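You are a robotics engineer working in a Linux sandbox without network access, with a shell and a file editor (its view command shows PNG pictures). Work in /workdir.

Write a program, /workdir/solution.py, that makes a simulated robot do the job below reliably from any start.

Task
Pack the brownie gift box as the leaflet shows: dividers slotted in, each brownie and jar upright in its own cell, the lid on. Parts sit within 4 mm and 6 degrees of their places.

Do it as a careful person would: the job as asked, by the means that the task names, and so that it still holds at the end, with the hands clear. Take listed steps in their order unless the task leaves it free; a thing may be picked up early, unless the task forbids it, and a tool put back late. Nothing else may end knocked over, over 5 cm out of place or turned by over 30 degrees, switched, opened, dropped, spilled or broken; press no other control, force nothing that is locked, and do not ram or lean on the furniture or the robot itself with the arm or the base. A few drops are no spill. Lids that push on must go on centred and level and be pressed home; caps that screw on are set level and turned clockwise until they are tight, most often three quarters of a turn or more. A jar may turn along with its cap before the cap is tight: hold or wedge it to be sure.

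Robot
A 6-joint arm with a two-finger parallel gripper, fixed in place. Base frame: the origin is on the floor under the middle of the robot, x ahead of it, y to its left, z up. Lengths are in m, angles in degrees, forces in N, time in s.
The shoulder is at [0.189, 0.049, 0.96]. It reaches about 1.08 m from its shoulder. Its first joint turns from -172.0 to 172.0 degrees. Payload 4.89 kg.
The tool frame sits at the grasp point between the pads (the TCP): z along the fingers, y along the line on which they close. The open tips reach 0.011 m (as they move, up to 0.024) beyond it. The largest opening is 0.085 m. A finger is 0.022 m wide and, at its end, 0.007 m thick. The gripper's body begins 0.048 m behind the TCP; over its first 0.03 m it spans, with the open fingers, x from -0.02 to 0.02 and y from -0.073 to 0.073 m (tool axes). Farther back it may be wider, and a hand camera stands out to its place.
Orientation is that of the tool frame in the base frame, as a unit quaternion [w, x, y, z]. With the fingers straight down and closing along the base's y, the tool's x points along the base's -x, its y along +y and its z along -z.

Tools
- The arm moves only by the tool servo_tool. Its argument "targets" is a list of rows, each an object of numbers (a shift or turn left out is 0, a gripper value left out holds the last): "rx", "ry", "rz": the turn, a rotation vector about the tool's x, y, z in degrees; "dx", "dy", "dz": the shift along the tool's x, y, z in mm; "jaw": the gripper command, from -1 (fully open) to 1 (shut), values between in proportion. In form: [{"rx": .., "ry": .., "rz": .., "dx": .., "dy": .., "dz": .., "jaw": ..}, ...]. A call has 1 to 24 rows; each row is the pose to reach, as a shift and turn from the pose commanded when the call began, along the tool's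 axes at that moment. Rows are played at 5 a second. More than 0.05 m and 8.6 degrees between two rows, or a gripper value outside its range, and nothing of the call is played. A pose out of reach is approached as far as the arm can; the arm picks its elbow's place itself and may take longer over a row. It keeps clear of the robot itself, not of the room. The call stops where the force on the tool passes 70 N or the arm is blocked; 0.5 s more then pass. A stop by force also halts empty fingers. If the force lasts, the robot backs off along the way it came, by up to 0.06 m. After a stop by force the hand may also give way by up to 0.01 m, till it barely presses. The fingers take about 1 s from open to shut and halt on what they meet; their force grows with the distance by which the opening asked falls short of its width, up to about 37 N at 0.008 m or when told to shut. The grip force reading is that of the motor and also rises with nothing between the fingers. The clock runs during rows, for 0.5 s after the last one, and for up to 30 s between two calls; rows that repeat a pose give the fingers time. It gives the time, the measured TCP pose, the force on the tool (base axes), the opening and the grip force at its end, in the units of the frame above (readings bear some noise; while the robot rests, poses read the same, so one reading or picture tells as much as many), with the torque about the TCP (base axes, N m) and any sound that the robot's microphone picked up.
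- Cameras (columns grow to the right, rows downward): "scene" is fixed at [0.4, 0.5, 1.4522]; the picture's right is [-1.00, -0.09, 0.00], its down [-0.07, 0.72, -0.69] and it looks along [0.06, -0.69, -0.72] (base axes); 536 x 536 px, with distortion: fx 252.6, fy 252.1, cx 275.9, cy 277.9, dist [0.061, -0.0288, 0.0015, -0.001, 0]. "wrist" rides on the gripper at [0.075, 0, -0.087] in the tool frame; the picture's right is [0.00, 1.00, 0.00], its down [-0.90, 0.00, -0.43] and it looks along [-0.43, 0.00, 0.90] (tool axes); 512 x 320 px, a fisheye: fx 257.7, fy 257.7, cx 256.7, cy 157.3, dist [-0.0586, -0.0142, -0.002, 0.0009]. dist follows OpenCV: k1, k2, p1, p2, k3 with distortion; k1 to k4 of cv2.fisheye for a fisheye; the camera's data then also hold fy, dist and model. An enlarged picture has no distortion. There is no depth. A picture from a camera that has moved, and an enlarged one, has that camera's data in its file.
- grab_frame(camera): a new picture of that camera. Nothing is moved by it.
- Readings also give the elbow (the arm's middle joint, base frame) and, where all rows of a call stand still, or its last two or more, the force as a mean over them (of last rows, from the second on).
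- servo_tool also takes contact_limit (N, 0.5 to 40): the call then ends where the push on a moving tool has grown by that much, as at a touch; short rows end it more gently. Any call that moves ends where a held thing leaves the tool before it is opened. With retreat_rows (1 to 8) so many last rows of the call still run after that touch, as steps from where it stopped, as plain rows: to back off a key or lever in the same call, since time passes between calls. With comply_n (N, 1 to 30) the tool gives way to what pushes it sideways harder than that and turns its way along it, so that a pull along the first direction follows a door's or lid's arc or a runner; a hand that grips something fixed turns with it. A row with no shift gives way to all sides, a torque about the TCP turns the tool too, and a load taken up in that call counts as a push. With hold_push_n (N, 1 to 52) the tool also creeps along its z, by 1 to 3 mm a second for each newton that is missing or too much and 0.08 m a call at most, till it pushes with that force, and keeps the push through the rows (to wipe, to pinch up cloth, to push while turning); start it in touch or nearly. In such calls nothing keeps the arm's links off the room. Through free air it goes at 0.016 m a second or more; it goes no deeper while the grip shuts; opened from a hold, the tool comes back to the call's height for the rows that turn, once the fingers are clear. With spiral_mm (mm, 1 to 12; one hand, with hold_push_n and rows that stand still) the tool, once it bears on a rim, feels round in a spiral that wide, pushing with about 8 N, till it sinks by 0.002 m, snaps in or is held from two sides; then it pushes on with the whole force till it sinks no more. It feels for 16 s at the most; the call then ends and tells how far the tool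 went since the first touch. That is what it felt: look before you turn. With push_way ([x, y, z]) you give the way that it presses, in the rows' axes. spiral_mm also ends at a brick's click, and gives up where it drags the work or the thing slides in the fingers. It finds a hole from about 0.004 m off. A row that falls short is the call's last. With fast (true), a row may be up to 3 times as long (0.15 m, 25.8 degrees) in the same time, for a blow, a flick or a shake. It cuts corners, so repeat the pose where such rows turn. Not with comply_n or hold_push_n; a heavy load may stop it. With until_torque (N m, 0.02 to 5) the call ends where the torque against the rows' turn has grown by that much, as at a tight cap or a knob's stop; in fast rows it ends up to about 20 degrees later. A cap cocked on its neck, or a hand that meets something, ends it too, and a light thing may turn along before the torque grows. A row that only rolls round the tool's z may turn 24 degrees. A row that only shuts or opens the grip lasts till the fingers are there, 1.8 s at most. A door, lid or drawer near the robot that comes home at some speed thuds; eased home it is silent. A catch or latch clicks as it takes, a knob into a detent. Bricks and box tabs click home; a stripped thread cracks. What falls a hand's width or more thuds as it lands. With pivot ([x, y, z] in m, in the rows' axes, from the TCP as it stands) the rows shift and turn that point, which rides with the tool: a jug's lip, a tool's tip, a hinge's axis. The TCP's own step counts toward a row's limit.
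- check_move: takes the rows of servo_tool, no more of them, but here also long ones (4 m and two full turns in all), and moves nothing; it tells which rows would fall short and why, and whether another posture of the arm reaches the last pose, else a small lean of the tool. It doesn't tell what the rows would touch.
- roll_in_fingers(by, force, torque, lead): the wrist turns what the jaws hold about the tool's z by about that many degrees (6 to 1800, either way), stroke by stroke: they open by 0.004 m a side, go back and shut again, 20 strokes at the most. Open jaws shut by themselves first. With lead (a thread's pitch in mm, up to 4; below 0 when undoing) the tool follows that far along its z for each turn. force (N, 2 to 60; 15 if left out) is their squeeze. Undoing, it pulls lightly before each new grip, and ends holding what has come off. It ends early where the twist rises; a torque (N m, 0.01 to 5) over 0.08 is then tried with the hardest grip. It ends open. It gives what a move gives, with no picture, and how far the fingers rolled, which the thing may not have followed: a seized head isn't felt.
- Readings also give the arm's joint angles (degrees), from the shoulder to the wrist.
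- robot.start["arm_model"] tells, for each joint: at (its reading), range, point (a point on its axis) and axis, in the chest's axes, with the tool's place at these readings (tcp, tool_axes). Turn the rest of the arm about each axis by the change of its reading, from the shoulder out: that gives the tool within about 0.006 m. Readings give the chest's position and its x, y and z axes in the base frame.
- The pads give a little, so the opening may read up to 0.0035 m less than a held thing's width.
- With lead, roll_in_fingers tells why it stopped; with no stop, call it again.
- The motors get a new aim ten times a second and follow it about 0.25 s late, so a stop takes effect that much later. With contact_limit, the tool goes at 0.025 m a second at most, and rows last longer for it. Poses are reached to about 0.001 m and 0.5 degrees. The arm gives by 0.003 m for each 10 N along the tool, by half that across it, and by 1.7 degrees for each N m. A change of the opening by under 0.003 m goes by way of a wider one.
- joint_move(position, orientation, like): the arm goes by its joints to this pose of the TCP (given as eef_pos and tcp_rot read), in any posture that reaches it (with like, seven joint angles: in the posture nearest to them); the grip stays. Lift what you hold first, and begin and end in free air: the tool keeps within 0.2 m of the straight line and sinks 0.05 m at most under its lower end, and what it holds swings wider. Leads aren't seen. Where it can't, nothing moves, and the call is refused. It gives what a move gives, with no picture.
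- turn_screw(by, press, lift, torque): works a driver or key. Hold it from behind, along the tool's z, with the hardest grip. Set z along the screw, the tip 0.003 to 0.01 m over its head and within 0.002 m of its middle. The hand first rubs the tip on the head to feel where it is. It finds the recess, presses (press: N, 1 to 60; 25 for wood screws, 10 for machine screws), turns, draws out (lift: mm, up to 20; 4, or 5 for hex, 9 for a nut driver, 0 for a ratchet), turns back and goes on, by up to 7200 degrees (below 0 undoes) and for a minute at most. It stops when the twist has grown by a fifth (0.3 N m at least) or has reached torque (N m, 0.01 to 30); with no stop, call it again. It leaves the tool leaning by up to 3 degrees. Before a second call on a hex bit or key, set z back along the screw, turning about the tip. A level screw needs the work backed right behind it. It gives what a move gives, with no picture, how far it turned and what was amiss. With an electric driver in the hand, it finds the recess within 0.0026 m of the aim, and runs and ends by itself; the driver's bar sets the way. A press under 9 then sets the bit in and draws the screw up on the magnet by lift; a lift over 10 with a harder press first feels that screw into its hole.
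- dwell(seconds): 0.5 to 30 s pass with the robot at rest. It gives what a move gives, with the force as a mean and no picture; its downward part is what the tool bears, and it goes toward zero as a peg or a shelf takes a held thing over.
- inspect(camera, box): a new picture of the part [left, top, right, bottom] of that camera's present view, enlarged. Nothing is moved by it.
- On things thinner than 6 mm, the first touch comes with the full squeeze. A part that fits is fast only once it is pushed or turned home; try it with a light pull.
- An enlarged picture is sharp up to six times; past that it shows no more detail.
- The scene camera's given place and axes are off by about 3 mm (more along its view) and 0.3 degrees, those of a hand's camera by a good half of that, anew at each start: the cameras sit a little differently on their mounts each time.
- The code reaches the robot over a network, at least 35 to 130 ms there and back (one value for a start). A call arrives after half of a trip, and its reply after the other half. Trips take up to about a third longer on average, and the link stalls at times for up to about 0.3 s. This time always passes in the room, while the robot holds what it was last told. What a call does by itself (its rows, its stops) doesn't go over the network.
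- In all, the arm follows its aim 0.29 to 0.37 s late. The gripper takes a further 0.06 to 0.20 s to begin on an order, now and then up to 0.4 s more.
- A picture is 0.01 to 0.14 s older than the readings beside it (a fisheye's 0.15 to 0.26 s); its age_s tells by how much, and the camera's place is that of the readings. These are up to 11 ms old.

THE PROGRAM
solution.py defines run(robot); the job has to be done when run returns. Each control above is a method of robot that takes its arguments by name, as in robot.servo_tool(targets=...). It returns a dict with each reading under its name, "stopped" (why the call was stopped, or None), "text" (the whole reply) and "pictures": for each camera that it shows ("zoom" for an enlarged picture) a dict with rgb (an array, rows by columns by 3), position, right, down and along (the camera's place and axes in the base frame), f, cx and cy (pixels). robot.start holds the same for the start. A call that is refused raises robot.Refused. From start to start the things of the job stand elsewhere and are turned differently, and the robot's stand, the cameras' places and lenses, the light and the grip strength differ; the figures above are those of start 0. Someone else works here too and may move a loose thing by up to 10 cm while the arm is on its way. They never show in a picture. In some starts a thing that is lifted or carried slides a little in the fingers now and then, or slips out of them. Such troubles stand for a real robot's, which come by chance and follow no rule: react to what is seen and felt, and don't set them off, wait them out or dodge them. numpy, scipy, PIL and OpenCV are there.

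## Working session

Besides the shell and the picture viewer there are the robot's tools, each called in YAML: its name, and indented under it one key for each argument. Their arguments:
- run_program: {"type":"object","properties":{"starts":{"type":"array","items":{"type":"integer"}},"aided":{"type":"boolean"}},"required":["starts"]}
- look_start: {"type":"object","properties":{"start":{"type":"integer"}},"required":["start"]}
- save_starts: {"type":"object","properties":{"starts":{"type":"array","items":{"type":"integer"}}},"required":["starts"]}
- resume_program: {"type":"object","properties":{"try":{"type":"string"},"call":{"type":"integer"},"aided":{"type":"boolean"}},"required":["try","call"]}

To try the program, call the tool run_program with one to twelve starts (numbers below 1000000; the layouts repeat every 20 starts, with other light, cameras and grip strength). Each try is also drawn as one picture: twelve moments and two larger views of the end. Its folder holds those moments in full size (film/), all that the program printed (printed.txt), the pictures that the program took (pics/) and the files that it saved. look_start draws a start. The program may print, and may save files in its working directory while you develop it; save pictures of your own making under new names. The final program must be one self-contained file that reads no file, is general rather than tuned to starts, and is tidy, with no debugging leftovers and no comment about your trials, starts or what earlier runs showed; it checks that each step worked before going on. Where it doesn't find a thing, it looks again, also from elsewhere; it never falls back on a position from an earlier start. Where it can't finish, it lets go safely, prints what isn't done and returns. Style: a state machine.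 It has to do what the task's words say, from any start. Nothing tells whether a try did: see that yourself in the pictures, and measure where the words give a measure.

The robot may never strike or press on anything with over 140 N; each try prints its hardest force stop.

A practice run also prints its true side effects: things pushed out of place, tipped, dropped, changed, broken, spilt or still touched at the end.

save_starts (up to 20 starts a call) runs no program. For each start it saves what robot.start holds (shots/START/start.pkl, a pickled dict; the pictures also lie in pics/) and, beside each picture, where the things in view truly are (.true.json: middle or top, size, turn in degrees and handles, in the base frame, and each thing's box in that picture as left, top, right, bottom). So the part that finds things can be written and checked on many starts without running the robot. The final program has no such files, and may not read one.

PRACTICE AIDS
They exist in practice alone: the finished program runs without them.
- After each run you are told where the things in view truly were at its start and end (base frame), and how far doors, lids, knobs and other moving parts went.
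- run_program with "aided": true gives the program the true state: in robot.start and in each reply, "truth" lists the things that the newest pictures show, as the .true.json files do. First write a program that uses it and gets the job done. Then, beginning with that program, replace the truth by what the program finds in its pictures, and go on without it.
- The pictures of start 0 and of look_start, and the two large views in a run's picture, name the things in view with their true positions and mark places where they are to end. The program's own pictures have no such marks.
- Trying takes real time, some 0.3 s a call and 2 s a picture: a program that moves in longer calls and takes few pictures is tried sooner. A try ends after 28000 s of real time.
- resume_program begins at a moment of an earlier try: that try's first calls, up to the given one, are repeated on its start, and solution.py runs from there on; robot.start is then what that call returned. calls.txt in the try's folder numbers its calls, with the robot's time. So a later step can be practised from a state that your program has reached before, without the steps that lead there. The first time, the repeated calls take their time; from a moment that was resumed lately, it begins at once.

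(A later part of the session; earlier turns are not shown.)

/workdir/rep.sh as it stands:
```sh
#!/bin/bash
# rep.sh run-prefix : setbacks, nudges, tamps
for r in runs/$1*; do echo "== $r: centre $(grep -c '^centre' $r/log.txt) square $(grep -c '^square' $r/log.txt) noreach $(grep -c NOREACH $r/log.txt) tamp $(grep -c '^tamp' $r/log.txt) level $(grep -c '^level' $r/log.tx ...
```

run_program:
  starts: [117,81,86,88,89,90,91,92,94,95]

```text
start 117: the program ran to its end; ended at 671 s after 550 calls; force stops 0; side effects: none; picture: runs/028_start117/film.png
truly, at the start (base frame, m): long gold divider middle [0.536, 0.297, 0.762], turned 20.0 degrees; long gold divider middle [0.548, 0.263, 0.762], turned 20.0 degrees; short gold divider middle [0.56, 0.229, 0.762], turned 20.0 degrees; short gold divider middle [0.572, 0.195, 0.762], turned 20.0 degrees; short gold divider middle [0.585, 0.161, 0.762], turned 20.0 degrees; toffee sauce jar middle [0.758, -0.026, 0.757], turned 91.0 degrees; toffee sauce jar middle [0.597, -0.281, 0.763], turned -179.0 degrees; toffee brownie middle [0.686, -0.468, 0.755], turned 31.0 degrees; toffee brownie middle [0.445, -0.142, 0.755], turned 124.0 degrees; toffee brownie middle [0.556, -0.469, 0.755], turned -22.0 degrees; toffee brownie middle [0.683, -0.304, 0.761], turned -103.0 degrees; pistachio brownie middle [0.69, -0.365, 0.761], turned -90.0 degrees; pistachio brownie middle [0.456, -0.24, 0.757], turned 149.0 degrees; raspberry brownie middle [0.476, -0.393, 0.759], turned 14.0 degrees; raspberry brownie middle [0.77, -0.214, 0.761], turned -39.0 degrees; blondie middle [0.771, -0.111, 0.755], turned -28.0 degrees
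truly, at the end (base frame, m): long gold divider middle [0.586, -0.041, 0.765], turned 90.0 degrees; long gold divider middle [0.636, -0.042, 0.765], turned 90.0 degrees; short gold divider middle [0.611, -0.041, 0.765], turned 0.0 degrees; short gold divider middle [0.611, -0.091, 0.765], turned 0.0 degrees; short gold divider middle [0.611, 0.008, 0.765], turned 0.0 degrees; toffee sauce jar middle [0.611, -0.016, 0.765], turned 91.0 degrees; toffee sauce jar middle [0.611, -0.066, 0.765], turned -175.0 degrees; toffee brownie middle [0.613, -0.116, 0.763], turned -3.0 degrees; toffee brownie middle [0.661, -0.016, 0.763], turned 93.0 degrees; toffee brownie middle [0.613, 0.03, 0.763], turned 0.0 degrees; toffee brownie middle [0.562, -0.067, 0.763], turned -179.0 degrees; pistachio brownie middle [0.661, -0.066, 0.763], turned 179.0 degrees; pistachio brownie middle [0.561, -0.016, 0.763], turned 90.0 degrees; raspberry brownie middle [0.661, 0.035, 0.763], turned 3.0 degrees; raspberry brownie middle [0.562, -0.117, 0.763], turned 0.0 degrees; blondie middle [0.561, 0.033, 0.763], turned -2.0 degrees
The box is packed and its lid is on.

start 81: the program ran to its end; ended at 491 s after 338 calls; force stops 0; side effects: none; picture: runs/028_start81/film.png
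truly, at the start (base frame, m): long gold divider middle [0.682, 0.172, 0.762], turned -5.0 degrees; long gold divider middle [0.679, 0.136, 0.762], turned -5.0 degrees; short gold divider middle [0.676, 0.101, 0.762], turned -5.0 degrees; short gold divider middle [0.673, 0.065, 0.762], turned -5.0 degrees; short gold divider middle [0.669, 0.029, 0.762], turned -5.0 degrees; toffee sauce jar middle [0.694, -0.498, 0.763], turned 4.0 degrees; toffee sauce jar middle [0.572, -0.303, 0.76], turned 134.0 degrees; toffee brownie middle [0.731, -0.337, 0.761], turned 180.0 degrees; toffee brownie middle [0.536, -0.473, 0.755], turned 115.0 degrees; toffee brownie middle [0.55, -0.033, 0.755], turned 139.0 degrees; toffee brownie middle [0.772, -0.569, 0.755], turned -94.0 degrees; pistachio brownie middle [0.659, -0.294, 0.76], turned -104.0 degrees; pistachio brownie middle [0.854, -0.378, 0.761], turned -39.0 degrees; raspberry brownie middle [0.716, -0.425, 0.761], turned 84.0 degrees; raspberry brownie middle [0.952, -0.54, 0.755], turned 85.0 degrees; blondie middle [0.847, -0.048, 0.755], turned -143.0 degrees
truly, at the end (base frame, m): long gold divider middle [0.632, -0.139, 0.804], turned -90.0 degrees; long gold divider middle [0.684, -0.141, 0.765], turned -90.0 degrees; short gold divider middle [0.676, 0.1, 0.762], turned -5.0 degrees; short gold divider middle [0.673, 0.064, 0.762], turned -5.0 degrees; short gold divider middle [0.669, 0.028, 0.762], turned -5.0 degrees; toffee sauce jar middle [0.694, -0.498, 0.763], turned 4.0 degrees; toffee sauce jar middle [0.572, -0.303, 0.76], turned 134.0 degrees; toffee brownie middle [0.536, -0.473, 0.755], turned 115.0 degrees; toffee brownie middle [0.55, -0.033, 0.755], turned 139.0 degrees; toffee brownie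 middle [0.772, -0.569, 0.755], turned -94.0 degrees; pistachio brownie middle [0.659, -0.294, 0.76], turned -104.0 degrees; pistachio brownie middle [0.854, -0.378, 0.761], turned -39.0 degrees; raspberry brownie middle [0.716, -0.425, 0.761], turned 84.0 degrees; raspberry brownie middle [0.952, -0.54, 0.755], turned 85.0 degrees; blondie middle [0.847, -0.048, 0.755], turned -143.0 degrees; blondie middle [0.814, -0.444, 0.761], turned 179.0 degrees
Not done: long divider, short divider, short divider, short divider, jar, jar, toffee brownie, toffee brownie, toffee brownie, toffee brownie, pistachio brownie, pistachio brownie, raspberry brownie, raspberry brownie, blondie, blondie, lid

start 86: the program ran to its end; ended at 622 s after 549 calls; force stops 0; side effects: none; picture: runs/028_start86/film.png
truly, at the start (base frame, m): long gold divider middle [0.612, 0.129, 0.762], turned 1.0 degrees; long gold divider middle [0.613, 0.093, 0.762], turned 1.0 degrees; short gold divider middle [0.614, 0.057, 0.762], turned 1.0 degrees; short gold divider middle [0.615, 0.021, 0.762], turned 1.0 degrees; short gold divider middle [0.616, -0.015, 0.762], turned 1.0 degrees; toffee sauce jar middle [0.518, -0.169, 0.757], turned -98.0 degrees; toffee sauce jar middle [0.66, -0.572, 0.763], turned -79.0 degrees; toffee brownie middle [0.55, -0.586, 0.759], turned 17.0 degrees; toffee brownie middle [0.491, -0.233, 0.755], turned -19.0 degrees; toffee brownie middle [0.528, -0.335, 0.758], turned 96.0 degrees; toffee brownie middle [0.478, -0.526, 0.755], turned 93.0 degrees; pistachio brownie middle [0.489, -0.437, 0.755], turned 1.0 degrees; pistachio brownie middle [0.829, -0.54, 0.761], turned 93.0 degrees; raspberry brownie middle [0.655, -0.446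, 0.761], turned 8.0 degrees; raspberry brownie middle [0.752, -0.338, 0.76], turned 140.0 degrees; blondie middle [0.888, -0.606, 0.755], turned -164.0 degrees
truly, at the end (base frame, m): long gold divider middle [0.634, -0.192, 0.765], turned 90.0 degrees; long gold divider middle [0.684, -0.192, 0.765], turned 90.0 degrees; short gold divider middle [0.659, -0.192, 0.765], turned 0.0 degrees; short gold divider middle [0.659, -0.242, 0.765], turned 0.0 degrees; short gold divider middle [0.659, -0.142, 0.765], turned 0.0 degrees; toffee sauce jar middle [0.66, -0.167, 0.765], turned -103.0 degrees; toffee sauce jar middle [0.66, -0.215, 0.765], turned -79.0 degrees; toffee brownie middle [0.658, -0.265, 0.763], turned -2.0 degrees; toffee brownie middle [0.66, -0.115, 0.763], turned -90.0 degrees; toffee brownie middle [0.609, -0.216, 0.763], turned 90.0 degrees; toffee brownie middle [0.709, -0.167, 0.763], turned -180.0 degrees; pistachio brownie middle [0.709, -0.217, 0.763], turned 88.0 degrees; pistachio brownie middle [0.609, -0.167, 0.763], turned 90.0 degrees; raspberry brownie middle [0.71, -0.117, 0.763], turned 0.0 degrees; raspberry brownie middle [0.61, -0.265, 0.763], turned 180.0 degrees; blondie middle [0.61, -0.114, 0.763], turned 177.0 degrees
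TAMP 0.2; The box is packed and its lid is on.

start 88: the program ran to its end; ended at 651 s after 506 calls; force stops 0; side effects: none; picture: runs/028_start88/film.png
truly, at the start (base frame, m): long gold divider middle [0.66, 0.211, 0.762], turned -25.0 degrees; long gold divider middle [0.645, 0.178, 0.762], turned -25.0 degrees; short gold divider middle [0.63, 0.145, 0.762], turned -25.0 degrees; short gold divider middle [0.615, 0.113, 0.762], turned -25.0 degrees; short gold divider middle [0.599, 0.08, 0.762], turned -25.0 degrees; toffee sauce jar middle [0.519, -0.519, 0.76], turned 1.0 degrees; toffee sauce jar middle [0.825, -0.531, 0.762], turned 71.0 degrees; toffee brownie middle [0.722, -0.355, 0.761], turned 177.0 degrees; toffee brownie middle [0.536, -0.219, 0.757], turned 7.0 degrees; toffee brownie middle [0.722, -0.453, 0.761], turned 48.0 degrees; toffee brownie middle [0.513, -0.3, 0.758], turned 26.0 degrees; pistachio brownie middle [0.804, -0.134, 0.755], turned -92.0 degrees; pistachio brownie middle [0.645, -0.568, 0.755], turned -105.0 degrees; raspberry brownie middle [0.82, -0.25, 0.755], turned 39.0 degrees; raspberry brownie middle [0.825, -0.362, 0.761], turned 85.0 degrees; blondie middle [0.753, -0.554, 0.758], turned 136.0 degrees
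truly, at the end (base frame, m): long gold divider middle [0.635, -0.14, 0.765], turned -90.0 degrees; long gold divider middle [0.685, -0.14, 0.765], turned -90.0 degrees; short gold divider middle [0.66, -0.14, 0.765], turned 0.0 degrees; short gold divider middle [0.659, -0.191, 0.765], turned 0.0 degrees; short gold divider middle [0.66, -0.09, 0.765], turned 0.0 degrees; toffee sauce jar middle [0.66, -0.115, 0.765], turned 1.0 degrees; toffee sauce jar middle [0.658, -0.165, 0.765], turned 71.0 degrees; toffee brownie middle [0.709, -0.115, 0.763], turned 90.0 degrees; toffee brownie middle [0.608, -0.166, 0.763], turned 0.0 degrees; toffee brownie middle [0.659, -0.215, 0.763], turned 90.0 degrees; toffee brownie middle [0.661, -0.065, 0.763], turned 90.0 degrees; pistachio brownie middle [0.709, -0.164, 0.763], turned 177.0 degrees; pistachio brownie middle [0.611, -0.113, 0.763], turned -180.0 degrees; raspberry brownie middle [0.609, -0.214, 0.763], turned 0.0 degrees; raspberry brownie middle [0.711, -0.064, 0.763], turned 90.0 degrees; blondie middle [0.609, -0.067, 0.763], turned 89.0 degrees
The box is packed and its lid is on.

start 89: the program ran to its end; ended at 658 s after 565 calls; force stops 0; side effects: none; picture: runs/028_start89/film.png
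truly, at the start (base frame, m): long gold divider middle [0.603, 0.23, 0.762], turned 14.0 degrees; long gold divider middle [0.612, 0.195, 0.762], turned 14.0 degrees; short gold divider middle [0.621, 0.16, 0.762], turned 14.0 degrees; short gold divider middle [0.63, 0.125, 0.762], turned 14.0 degrees; short gold divider middle [0.639, 0.09, 0.762], turned 14.0 degrees; toffee sauce jar middle [0.516, -0.206, 0.757], turned -175.0 degrees; toffee sauce jar middle [0.505, -0.065, 0.757], turned 130.0 degrees; toffee brownie middle [0.779, -0.26, 0.761], turned 43.0 degrees; toffee brownie middle [0.603, -0.368, 0.761], turned 48.0 degrees; toffee brownie middle [0.492, -0.496, 0.755], turned 13.0 degrees; toffee brownie middle [0.598, -0.515, 0.755], turned -103.0 degrees; pistachio brownie middle [0.827, -0.108, 0.755], turned 60.0 degrees; pistachio brownie middle [0.68, -0.52, 0.755], turned 73.0 degrees; raspberry brownie middle [0.49, -0.364, 0.755], turned -179.0 degrees; raspberry brownie middle [0.828, -0.186, 0.755], turned -2.0 degrees; blondie middle [0.827, -0.374, 0.761], turned 13.0 degrees
truly, at the end (base frame, m): long gold divider middle [0.636, -0.09, 0.765], turned 90.0 degrees; long gold divider middle [0.686, -0.09, 0.765], turned 90.0 degrees; short gold divider middle [0.661, -0.14, 0.765], turned 0.0 degrees; short gold divider middle [0.662, -0.04, 0.765], turned 0.0 degrees; toffee sauce jar middle [0.662, -0.115, 0.765], turned -174.0 degrees; toffee sauce jar middle [0.661, -0.065, 0.765], turned 132.0 degrees; toffee brownie middle [0.612, -0.117, 0.763], turned 1.0 degrees; toffee brownie middle [0.71, -0.064, 0.763], turned 1.0 degrees; toffee brownie middle [0.661, -0.015, 0.763], turned 1.0 degrees; toffee brownie middle [0.662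, -0.165, 0.763], turned -89.0 degrees; pistachio brownie middle [0.71, -0.114, 0.763], turned -1.0 degrees; pistachio brownie middle [0.61, -0.066, 0.763], turned -180.0 degrees; raspberry brownie middle [0.71, -0.015, 0.763], turned 179.0 degrees; raspberry brownie middle [0.612, -0.167, 0.763], turned 2.0 degrees; blondie middle [0.711, -0.165, 0.763], turned 0.0 degrees; blondie middle [0.611, -0.017, 0.763], turned -178.0 degrees
The box is packed and its lid is on.

start 90: the program ran to its end; ended at 871 s after 514 calls; force stops 0; side effects: none; picture: runs/028_start90/film.png
truly, at the start (base frame, m): long gold divider middle [0.502, 0.288, 0.762], turned -14.0 degrees; long gold divider middle [0.493, 0.254, 0.762], turned -14.0 degrees; short gold divider middle [0.484, 0.219, 0.762], turned -14.0 degrees; short gold divider middle [0.475, 0.184, 0.762], turned -14.0 degrees; short gold divider middle [0.466, 0.149, 0.762], turned -14.0 degrees; toffee sauce jar middle [0.423, -0.075, 0.757], turned -71.0 degrees; toffee sauce jar middle [0.401, -0.237, 0.757], turned 17.0 degrees; toffee brownie middle [0.53, -0.348, 0.761], turned -173.0 degrees; toffee brownie middle [0.719, -0.408, 0.761], turned 174.0 degrees; toffee brownie middle [0.401, -0.349, 0.755], turned 79.0 degrees; toffee brownie middle [0.477, -0.453, 0.758], turned 146.0 degrees; pistachio brownie middle [0.565, -0.194, 0.761], turned 37.0 degrees; pistachio brownie middle [0.432, -0.15, 0.757], turned -151.0 degrees; raspberry brownie middle [0.601, -0.364, 0.761], turned 4.0 degrees; raspberry brownie middle [0.495, -0.25, 0.761], turned 74.0 degrees; blondie middle [0.624, -0.457, 0.755], turned 101.0 degrees
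truly, at the end (base frame, m): long gold divider middle [0.535, -0.04, 0.765], turned -90.0 degrees; long gold divider middle [0.487, 0.234, 0.757], turned -14.0 degrees; short gold divider middle [0.483, 0.215, 0.762], turned -14.0 degrees; short gold divider middle [0.475, 0.18, 0.762], turned -14.0 degrees; short gold divider middle [0.466, 0.144, 0.763], turned -14.0 degrees; toffee sauce jar middle [0.423, -0.075, 0.757], turned -71.0 degrees; toffee sauce jar middle [0.401, -0.237, 0.757], turned 17.0 degrees; toffee brownie middle [0.53, -0.348, 0.761], turned -173.0 degrees; toffee brownie middle [0.719, -0.408, 0.761], turned 174.0 degrees; toffee brownie middle [0.401, -0.349, 0.755], turned 79.0 degrees; toffee brownie middle [0.477, -0.453, 0.758], turned 146.0 degrees; pistachio brownie middle [0.565, -0.194, 0.761], turned 37.0 degrees; pistachio brownie middle [0.432, -0.15, 0.757], turned -151.0 degrees; raspberry brownie middle [0.601, -0.364, 0.761], turned 4.0 degrees; raspberry brownie middle [0.495, -0.25, 0.761], turned 74.0 degrees; blondie middle [0.624, -0.457, 0.755], turned 101.0 degrees
Not done: long divider, short divider, short divider, short divider, jar, jar, toffee brownie, toffee brownie, toffee brownie, toffee brownie, pistachio brownie, pistachio brownie, raspberry brownie, raspberry brownie, blondie, blondie, lid

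start 91: the program ran to its end; ended at 644 s after 509 calls; force stops 0; side effects: none; picture: runs/028_start91/film.png
truly, at the start (base frame, m): long gold divider middle [0.557, 0.146, 0.762], turned -6.0 degrees; long gold divider middle [0.553, 0.111, 0.762], turned -6.0 degrees; short gold divider middle [0.549, 0.075, 0.762], turned -6.0 degrees; short gold divider middle [0.545, 0.039, 0.762], turned -6.0 degrees; short gold divider middle [0.541, 0.003, 0.762], turned -6.0 degrees; toffee sauce jar middle [0.738, -0.207, 0.757], turned -159.0 degrees; toffee sauce jar middle [0.746, -0.618, 0.757], turned 89.0 degrees; toffee brownie middle [0.586, -0.337, 0.76], turned -10.0 degrees; toffee brownie middle [0.52, -0.443, 0.761], turned 96.0 degrees; toffee brownie middle [0.437, -0.474, 0.755], turned 95.0 degrees; toffee brownie middle [0.483, -0.241, 0.757], turned -59.0 degrees; pistachio brownie middle [0.538, -0.581, 0.76], turned 74.0 degrees; pistachio brownie middle [0.741, -0.397, 0.761], turned -14.0 degrees; raspberry brownie middle [0.629, -0.617, 0.755], turned 80.0 degrees; raspberry brownie middle [0.603, -0.557, 0.761], turned 5.0 degrees; blondie middle [0.879, -0.546, 0.755], turned -171.0 degrees
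truly, at the end (base frame, m): long gold divider middle [0.586, -0.191, 0.765], turned -90.0 degrees; long gold divider middle [0.636, -0.19, 0.765], turned -90.0 degrees; short gold divider middle [0.611, -0.191, 0.765], turned 0.0 degrees; short gold divider middle [0.611, -0.241, 0.765], turned 0.0 degrees; short gold divider middle [0.61, -0.14, 0.765], turned 0.0 degrees; toffee sauce jar middle [0.61, -0.166, 0.765], turned -159.0 degrees; toffee sauce jar middle [0.612, -0.216, 0.765], turned 88.0 degrees; toffee brownie middle [0.613, -0.266, 0.763], turned -2.0 degrees; toffee brownie middle [0.562, -0.218, 0.763], turned 92.0 degrees; toffee brownie middle [0.66, -0.165, 0.763], turned 179.0 degrees; toffee brownie middle [0.61, -0.115, 0.763], turned 2.0 degrees; pistachio brownie middle [0.56, -0.167, 0.763], turned 0.0 degrees; pistachio brownie middle [0.66, -0.216, 0.763], turned -88.0 degrees; raspberry brownie middle [0.562, -0.267, 0.763], turned 93.0 degrees; raspberry brownie middle [0.659, -0.113, 0.763], turned 2.0 degrees; blondie middle [0.56, -0.117, 0.763], turned -178.0 degrees
The box is packed and its lid is on.

start 92: the program ran to its end; ended at 656 s after 548 calls; force stops 0; side effects: none; picture: runs/028_start92/film.png
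truly, at the start (base frame, m): long gold divider middle [0.464, 0.275, 0.762], turned 7.0 degrees; long gold divider middle [0.468, 0.24, 0.762], turned 7.0 degrees; short gold divider middle [0.473, 0.204, 0.762], turned 7.0 degrees; short gold divider middle [0.477, 0.168, 0.762], turned 7.0 degrees; short gold divider middle [0.481, 0.132, 0.762], turned 7.0 degrees; toffee sauce jar middle [0.494, -0.363, 0.763], turned 1.0 degrees; toffee sauce jar middle [0.356, -0.007, 0.757], turned -62.0 degrees; toffee brownie middle [0.358, -0.473, 0.755], turned 100.0 degrees; toffee brownie middle [0.637, -0.248, 0.761], turned 65.0 degrees; toffee brownie middle [0.724, -0.453, 0.755], turned -54.0 degrees; toffee brownie middle [0.493, -0.299, 0.761], turned 77.0 degrees; pistachio brownie middle [0.673, 0.011, 0.755], turned -119.0 degrees; pistachio brownie middle [0.539, -0.192, 0.761], turned -24.0 degrees; raspberry brownie middle [0.336, -0.214, 0.755], turned -120.0 degrees; raspberry brownie middle [0.63, -0.46, 0.755], turned 85.0 degrees; blondie middle [0.673, -0.066, 0.755], turned -126.0 degrees
truly, at the end (base frame, m): long gold divider middle [0.485, -0.039, 0.765], turned 90.0 degrees; long gold divider middle [0.534, -0.039, 0.765], turned 90.0 degrees; short gold divider middle [0.51, -0.039, 0.765], turned 0.0 degrees; short gold divider middle [0.51, -0.089, 0.765], turned 0.0 degrees; short gold divider middle [0.51, 0.011, 0.765], turned 0.0 degrees; toffee sauce jar middle [0.511, -0.014, 0.765], turned 6.0 degrees; toffee sauce jar middle [0.51, -0.064, 0.765], turned -64.0 degrees; toffee brownie middle [0.51, -0.115, 0.763], turned 92.0 degrees; toffee brownie middle [0.46, -0.065, 0.763], turned 90.0 degrees; toffee brownie middle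 [0.511, 0.034, 0.763], turned -92.0 degrees; toffee brownie middle [0.561, -0.016, 0.763], turned 90.0 degrees; pistachio brownie middle [0.46, -0.014, 0.763], turned -180.0 degrees; pistachio brownie middle [0.56, -0.065, 0.763], turned -90.0 degrees; raspberry brownie middle [0.56, 0.035, 0.763], turned -90.0 degrees; raspberry brownie middle [0.46, -0.113, 0.763], turned 87.0 degrees; blondie middle [0.46, 0.036, 0.763], turned -90.0 degrees
The box is packed and its lid is on.

start 94: the program ran to its end; ended at 694 s after 559 calls; force stops 0; side effects: none; picture: runs/028_start94/film.png
truly, at the start (base frame, m): long gold divider middle [0.478, 0.176, 0.762], turned 3.0 degrees; long gold divider middle [0.48, 0.14, 0.762], turned 3.0 degrees; short gold divider middle [0.482, 0.104, 0.762], turned 3.0 degrees; short gold divider middle [0.484, 0.069, 0.762], turned 3.0 degrees; short gold divider middle [0.486, 0.033, 0.762], turned 3.0 degrees; toffee sauce jar middle [0.417, -0.242, 0.757], turned -34.0 degrees; toffee sauce jar middle [0.653, -0.486, 0.763], turned -176.0 degrees; toffee brownie middle [0.393, -0.327, 0.755], turned -21.0 degrees; toffee brownie middle [0.404, -0.169, 0.755], turned -155.0 degrees; toffee brownie middle [0.586, -0.53, 0.76], turned 9.0 degrees; toffee brownie middle [0.789, -0.553, 0.755], turned 128.0 degrees; pistachio brownie middle [0.554, -0.412, 0.761], turned 11.0 degrees; pistachio brownie middle [0.634, -0.293, 0.76], turned 14.0 degrees; raspberry brownie middle [0.708, -0.374, 0.761], turned 49.0 degrees; raspberry brownie middle [0.745, -0.083, 0.755], turned 162.0 degrees; blondie middle [0.719, -0.165, 0.755], turned 147.0 degrees
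truly, at the end (base frame, m): long gold divider middle [0.535, -0.14, 0.765], turned 90.0 degrees; long gold divider middle [0.585, -0.14, 0.765], turned 90.0 degrees; short gold divider middle [0.561, -0.14, 0.765], turned 0.0 degrees; short gold divider middle [0.56, -0.19, 0.765], turned 0.0 degrees; short gold divider middle [0.561, -0.09, 0.765], turned 0.0 degrees; toffee sauce jar middle [0.561, -0.117, 0.765], turned -34.0 degrees; toffee sauce jar middle [0.56, -0.166, 0.765], turned -174.0 degrees; toffee brownie middle [0.611, -0.115, 0.763], turned 1.0 degrees; toffee brownie middle [0.511, -0.165, 0.763], turned 179.0 degrees; toffee brownie middle [0.56, -0.214, 0.763], turned 1.0 degrees; toffee brownie middle [0.561, -0.065, 0.763], turned 88.0 degrees; pistachio brownie middle [0.611, -0.166, 0.763], turned 91.0 degrees; pistachio brownie middle [0.511, -0.115, 0.763], turned 89.0 degrees; raspberry brownie middle [0.51, -0.215, 0.763], turned 90.0 degrees; raspberry brownie middle [0.611, -0.066, 0.763], turned 179.0 degrees; blondie middle [0.512, -0.065, 0.763], turned 180.0 degrees
The box is packed and its lid is on.

start 95: the program ran to its end; ended at 683 s after 564 calls; force stops 0; side effects: none; picture: runs/028_start95/film.png
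truly, at the start (base frame, m): long gold divider middle [0.578, 0.253, 0.762], turned -6.0 degrees; long gold divider middle [0.575, 0.217, 0.762], turned -6.0 degrees; short gold divider middle [0.571, 0.182, 0.762], turned -6.0 degrees; short gold divider middle [0.568, 0.146, 0.762], turned -6.0 degrees; short gold divider middle [0.564, 0.11, 0.762], turned -6.0 degrees; toffee sauce jar middle [0.674, -0.354, 0.763], turned 112.0 degrees; toffee sauce jar middle [0.808, -0.16, 0.757], turned 52.0 degrees; toffee brownie middle [0.896, -0.509, 0.755], turned -40.0 degrees; toffee brownie middle [0.508, -0.036, 0.755], turned -4.0 degrees; toffee brownie middle [0.505, -0.25, 0.758], turned -21.0 degrees; toffee brownie middle [0.616, -0.512, 0.755], turned 134.0 degrees; pistachio brownie middle [0.649, -0.26, 0.761], turned -165.0 degrees; pistachio brownie middle [0.508, -0.499, 0.755], turned -129.0 degrees; raspberry brownie middle [0.718, -0.509, 0.755], turned 168.0 degrees; raspberry brownie middle [0.536, -0.118, 0.757], turned -169.0 degrees; blondie middle [0.793, -0.302, 0.761], turned 11.0 degrees
truly, at the end (base frame, m): long gold divider middle [0.636, -0.091, 0.765], turned -90.0 degrees; long gold divider middle [0.686, -0.091, 0.765], turned -90.0 degrees; short gold divider middle [0.661, -0.141, 0.765], turned 0.0 degrees; short gold divider middle [0.661, -0.041, 0.765], turned 0.0 degrees; toffee sauce jar middle [0.66, -0.067, 0.765], turned 109.0 degrees; toffee sauce jar middle [0.662, -0.116, 0.765], turned 56.0 degrees; toffee brownie middle [0.662, -0.017, 0.763], turned -90.0 degrees; toffee brownie middle [0.711, -0.067, 0.763], turned -2.0 degrees; toffee brownie middle [0.611, -0.115, 0.763], turned -2.0 degrees; toffee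 brownie middle [0.662, -0.165, 0.763], turned 86.0 degrees; pistachio brownie middle [0.71, -0.116, 0.763], turned -90.0 degrees; pistachio brownie middle [0.61, -0.066, 0.763], turned -180.0 degrees; raspberry brownie middle [0.611, -0.166, 0.763], turned -178.0 degrees; raspberry brownie middle [0.712, -0.015, 0.763], turned -90.0 degrees; blondie middle [0.61, -0.017, 0.763], turned 0.0 degrees; blondie middle [0.71, -0.167, 0.763], turned -180.0 degrees
The box is packed and its lid is on.
```

```bash
cd /workdir && ls && wc -l src/*.py && ./rep.sh 028 | head -80
```

```text
build.sh
dev.py
ed.py
ends.py
holds.py
lib0.py
main_div.py
main_probe.py
main_stage.py
main_survey.py
main_sw.py
main_tw.py
mont.py
pics
rep.sh
runs
shots
solution.py
src
src_012
src_013
src_014
src_027
src_old1
start0
t1.py
t_bl.py
t_box.py
t_c.py
t_c2.py
t_c3.py
t_c4.py
t_c5.py
t_c6.py
t_c7.py
t_cal.py
t_col.py
t_conf.py
t_conf2.py
t_core.py
t_d.py
t_e.py
t_f.py
t_fit.py
t_g.py
t_h.py
t_i.py
t_i2.py
t_i3.py
t_j.py
t_j0.py
t_j2.py
t_k.py
t_k2.py
t_k3.py
t_l.py
t_l2.py
t_lid.py
t_m.py
t_mast.py
t_pl.py
t_r.py
t_s.py
t_s2.py
t_shape.py
t_st.py
t_sy.py
t_tp.py
t_z.py
truth.py
v
    76 src/05_dbg.py
   119 src/10_geom.py
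    99 src/20_arm.py
   165 src/30_view.py
   189 src/40_fit.py
   128 src/50_motion.py
   121 src/55_room.py
   302 src/60_parts.py
   197 src/65_find.py
   204 src/70_bench.py
   407 src/80_job.py
  2007 total
== runs/028_start117: centre 1 square 1 noreach 1 tamp 0 level 0 minroute 20 20 20 
12.8 find_box long the box is not in view None 
== runs/028_start81: centre 0 square 0 noreach 0 tamp 0 level 1 minroute 20 20 20 
102.3 insert long the part did not go in stopped in row 6: the force on [-24.  25.  75.]
116.9 carry long a move was cut short stopped in row 1: the held thi [-78.  25. 112.]
226.0 search long the part is nowhere to be seen None [-53. 278. 240.]
259.7 search long the part is nowhere to be seen None [-54. 280. 240.]
301.2 search long the part is nowhere to be seen None [131.  87. 167.]
336.1 search long the part is nowhere to be seen None [-46. 301. 241.]
370.9 search long the part is nowhere to be seen None [-53. 281. 241.]
405.5 search long the part is nowhere to be seen None [-53. 279. 241.]
448.3 search long the part is nowhere to be seen None [128.  85. 164.]
484.4 search long the part is nowhere to be seen None [-46. 299. 240.]
== runs/028_start86: centre 0 square 0 noreach 0 tamp 1 level 0 minroute 20 20 20 
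376.7 grasp toffee a move was cut short stopped in row 6: the held thi [-106. -398.  116.]
== runs/028_start88: centre 0 square 0 noreach 0 tamp 0 level 0 minroute 20 20 20 
== runs/028_start89: centre 1 square 0 noreach 0 tamp 0 level 0 minroute 20 20 20 
229.8 grasp jar the fingers did not close on the part None [-146. -113.   43.]
251.1 align jar the part is not seen in the fingers None [ -0.  24. 115.]
== runs/028_start90: centre 0 square 0 noreach 0 tamp 0 level 0 minroute 20 20 20 
123.6 carry long a move was cut short stopped in row 1: the held thi [-88. 297. 116.]
218.3 search long the part is nowhere to be seen None [-143.  236.  166.]
325.4 search long the part is nowhere to be seen None [  7. 266. 165.]
432.9 search long the part is nowhere to be seen None [ -2. 251. 164.]
539.8 search long the part is nowhere to be seen None [-155.  200.  166.]
644.1 search long the part is nowhere to be seen None [-155.  201.  166.]
752.3 search long the part is nowhere to be seen None [  6. 267. 165.]
859.9 search long the part is nowhere to be seen None [ -2. 252. 165.]
== runs/028_start91: centre 0 square 0 noreach 0 tamp 0 level 0 minroute 20 20 20 
== runs/028_start92: centre 0 square 0 noreach 1 tamp 0 level 0 minroute 17 20 20 
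139.3 grasp short a move was cut short stopped in row 6: the held thi [-38. 244. 115.]
327.5 grasp toffee the fingers did not close on the part None [ 128. -209.   47.]
== runs/028_start94: centre 0 square 0 noreach 0 tamp 0 level 1 minroute 20 20 20 
87.4 insert long the part did not go in stopped in row 7: the force on [-25. -27.  86.]
613.5 carry lid a move was cut short stopped in row 1: the held thi [242. 304. 116.]
638.7 carry lid a move was cut short stopped in row 9: the held thi [117. 146. 116.]
677.0 insert lid the part did not go in stopped in row 6: the force on [ 1.  2. 92.]
== runs/028_start95: centre 0 square 0 noreach 0 tamp 0 level 0 minroute 20 20 20 
425.2 grasp toffee the fingers did not close on the part None [ -47. -415.   41.]
```

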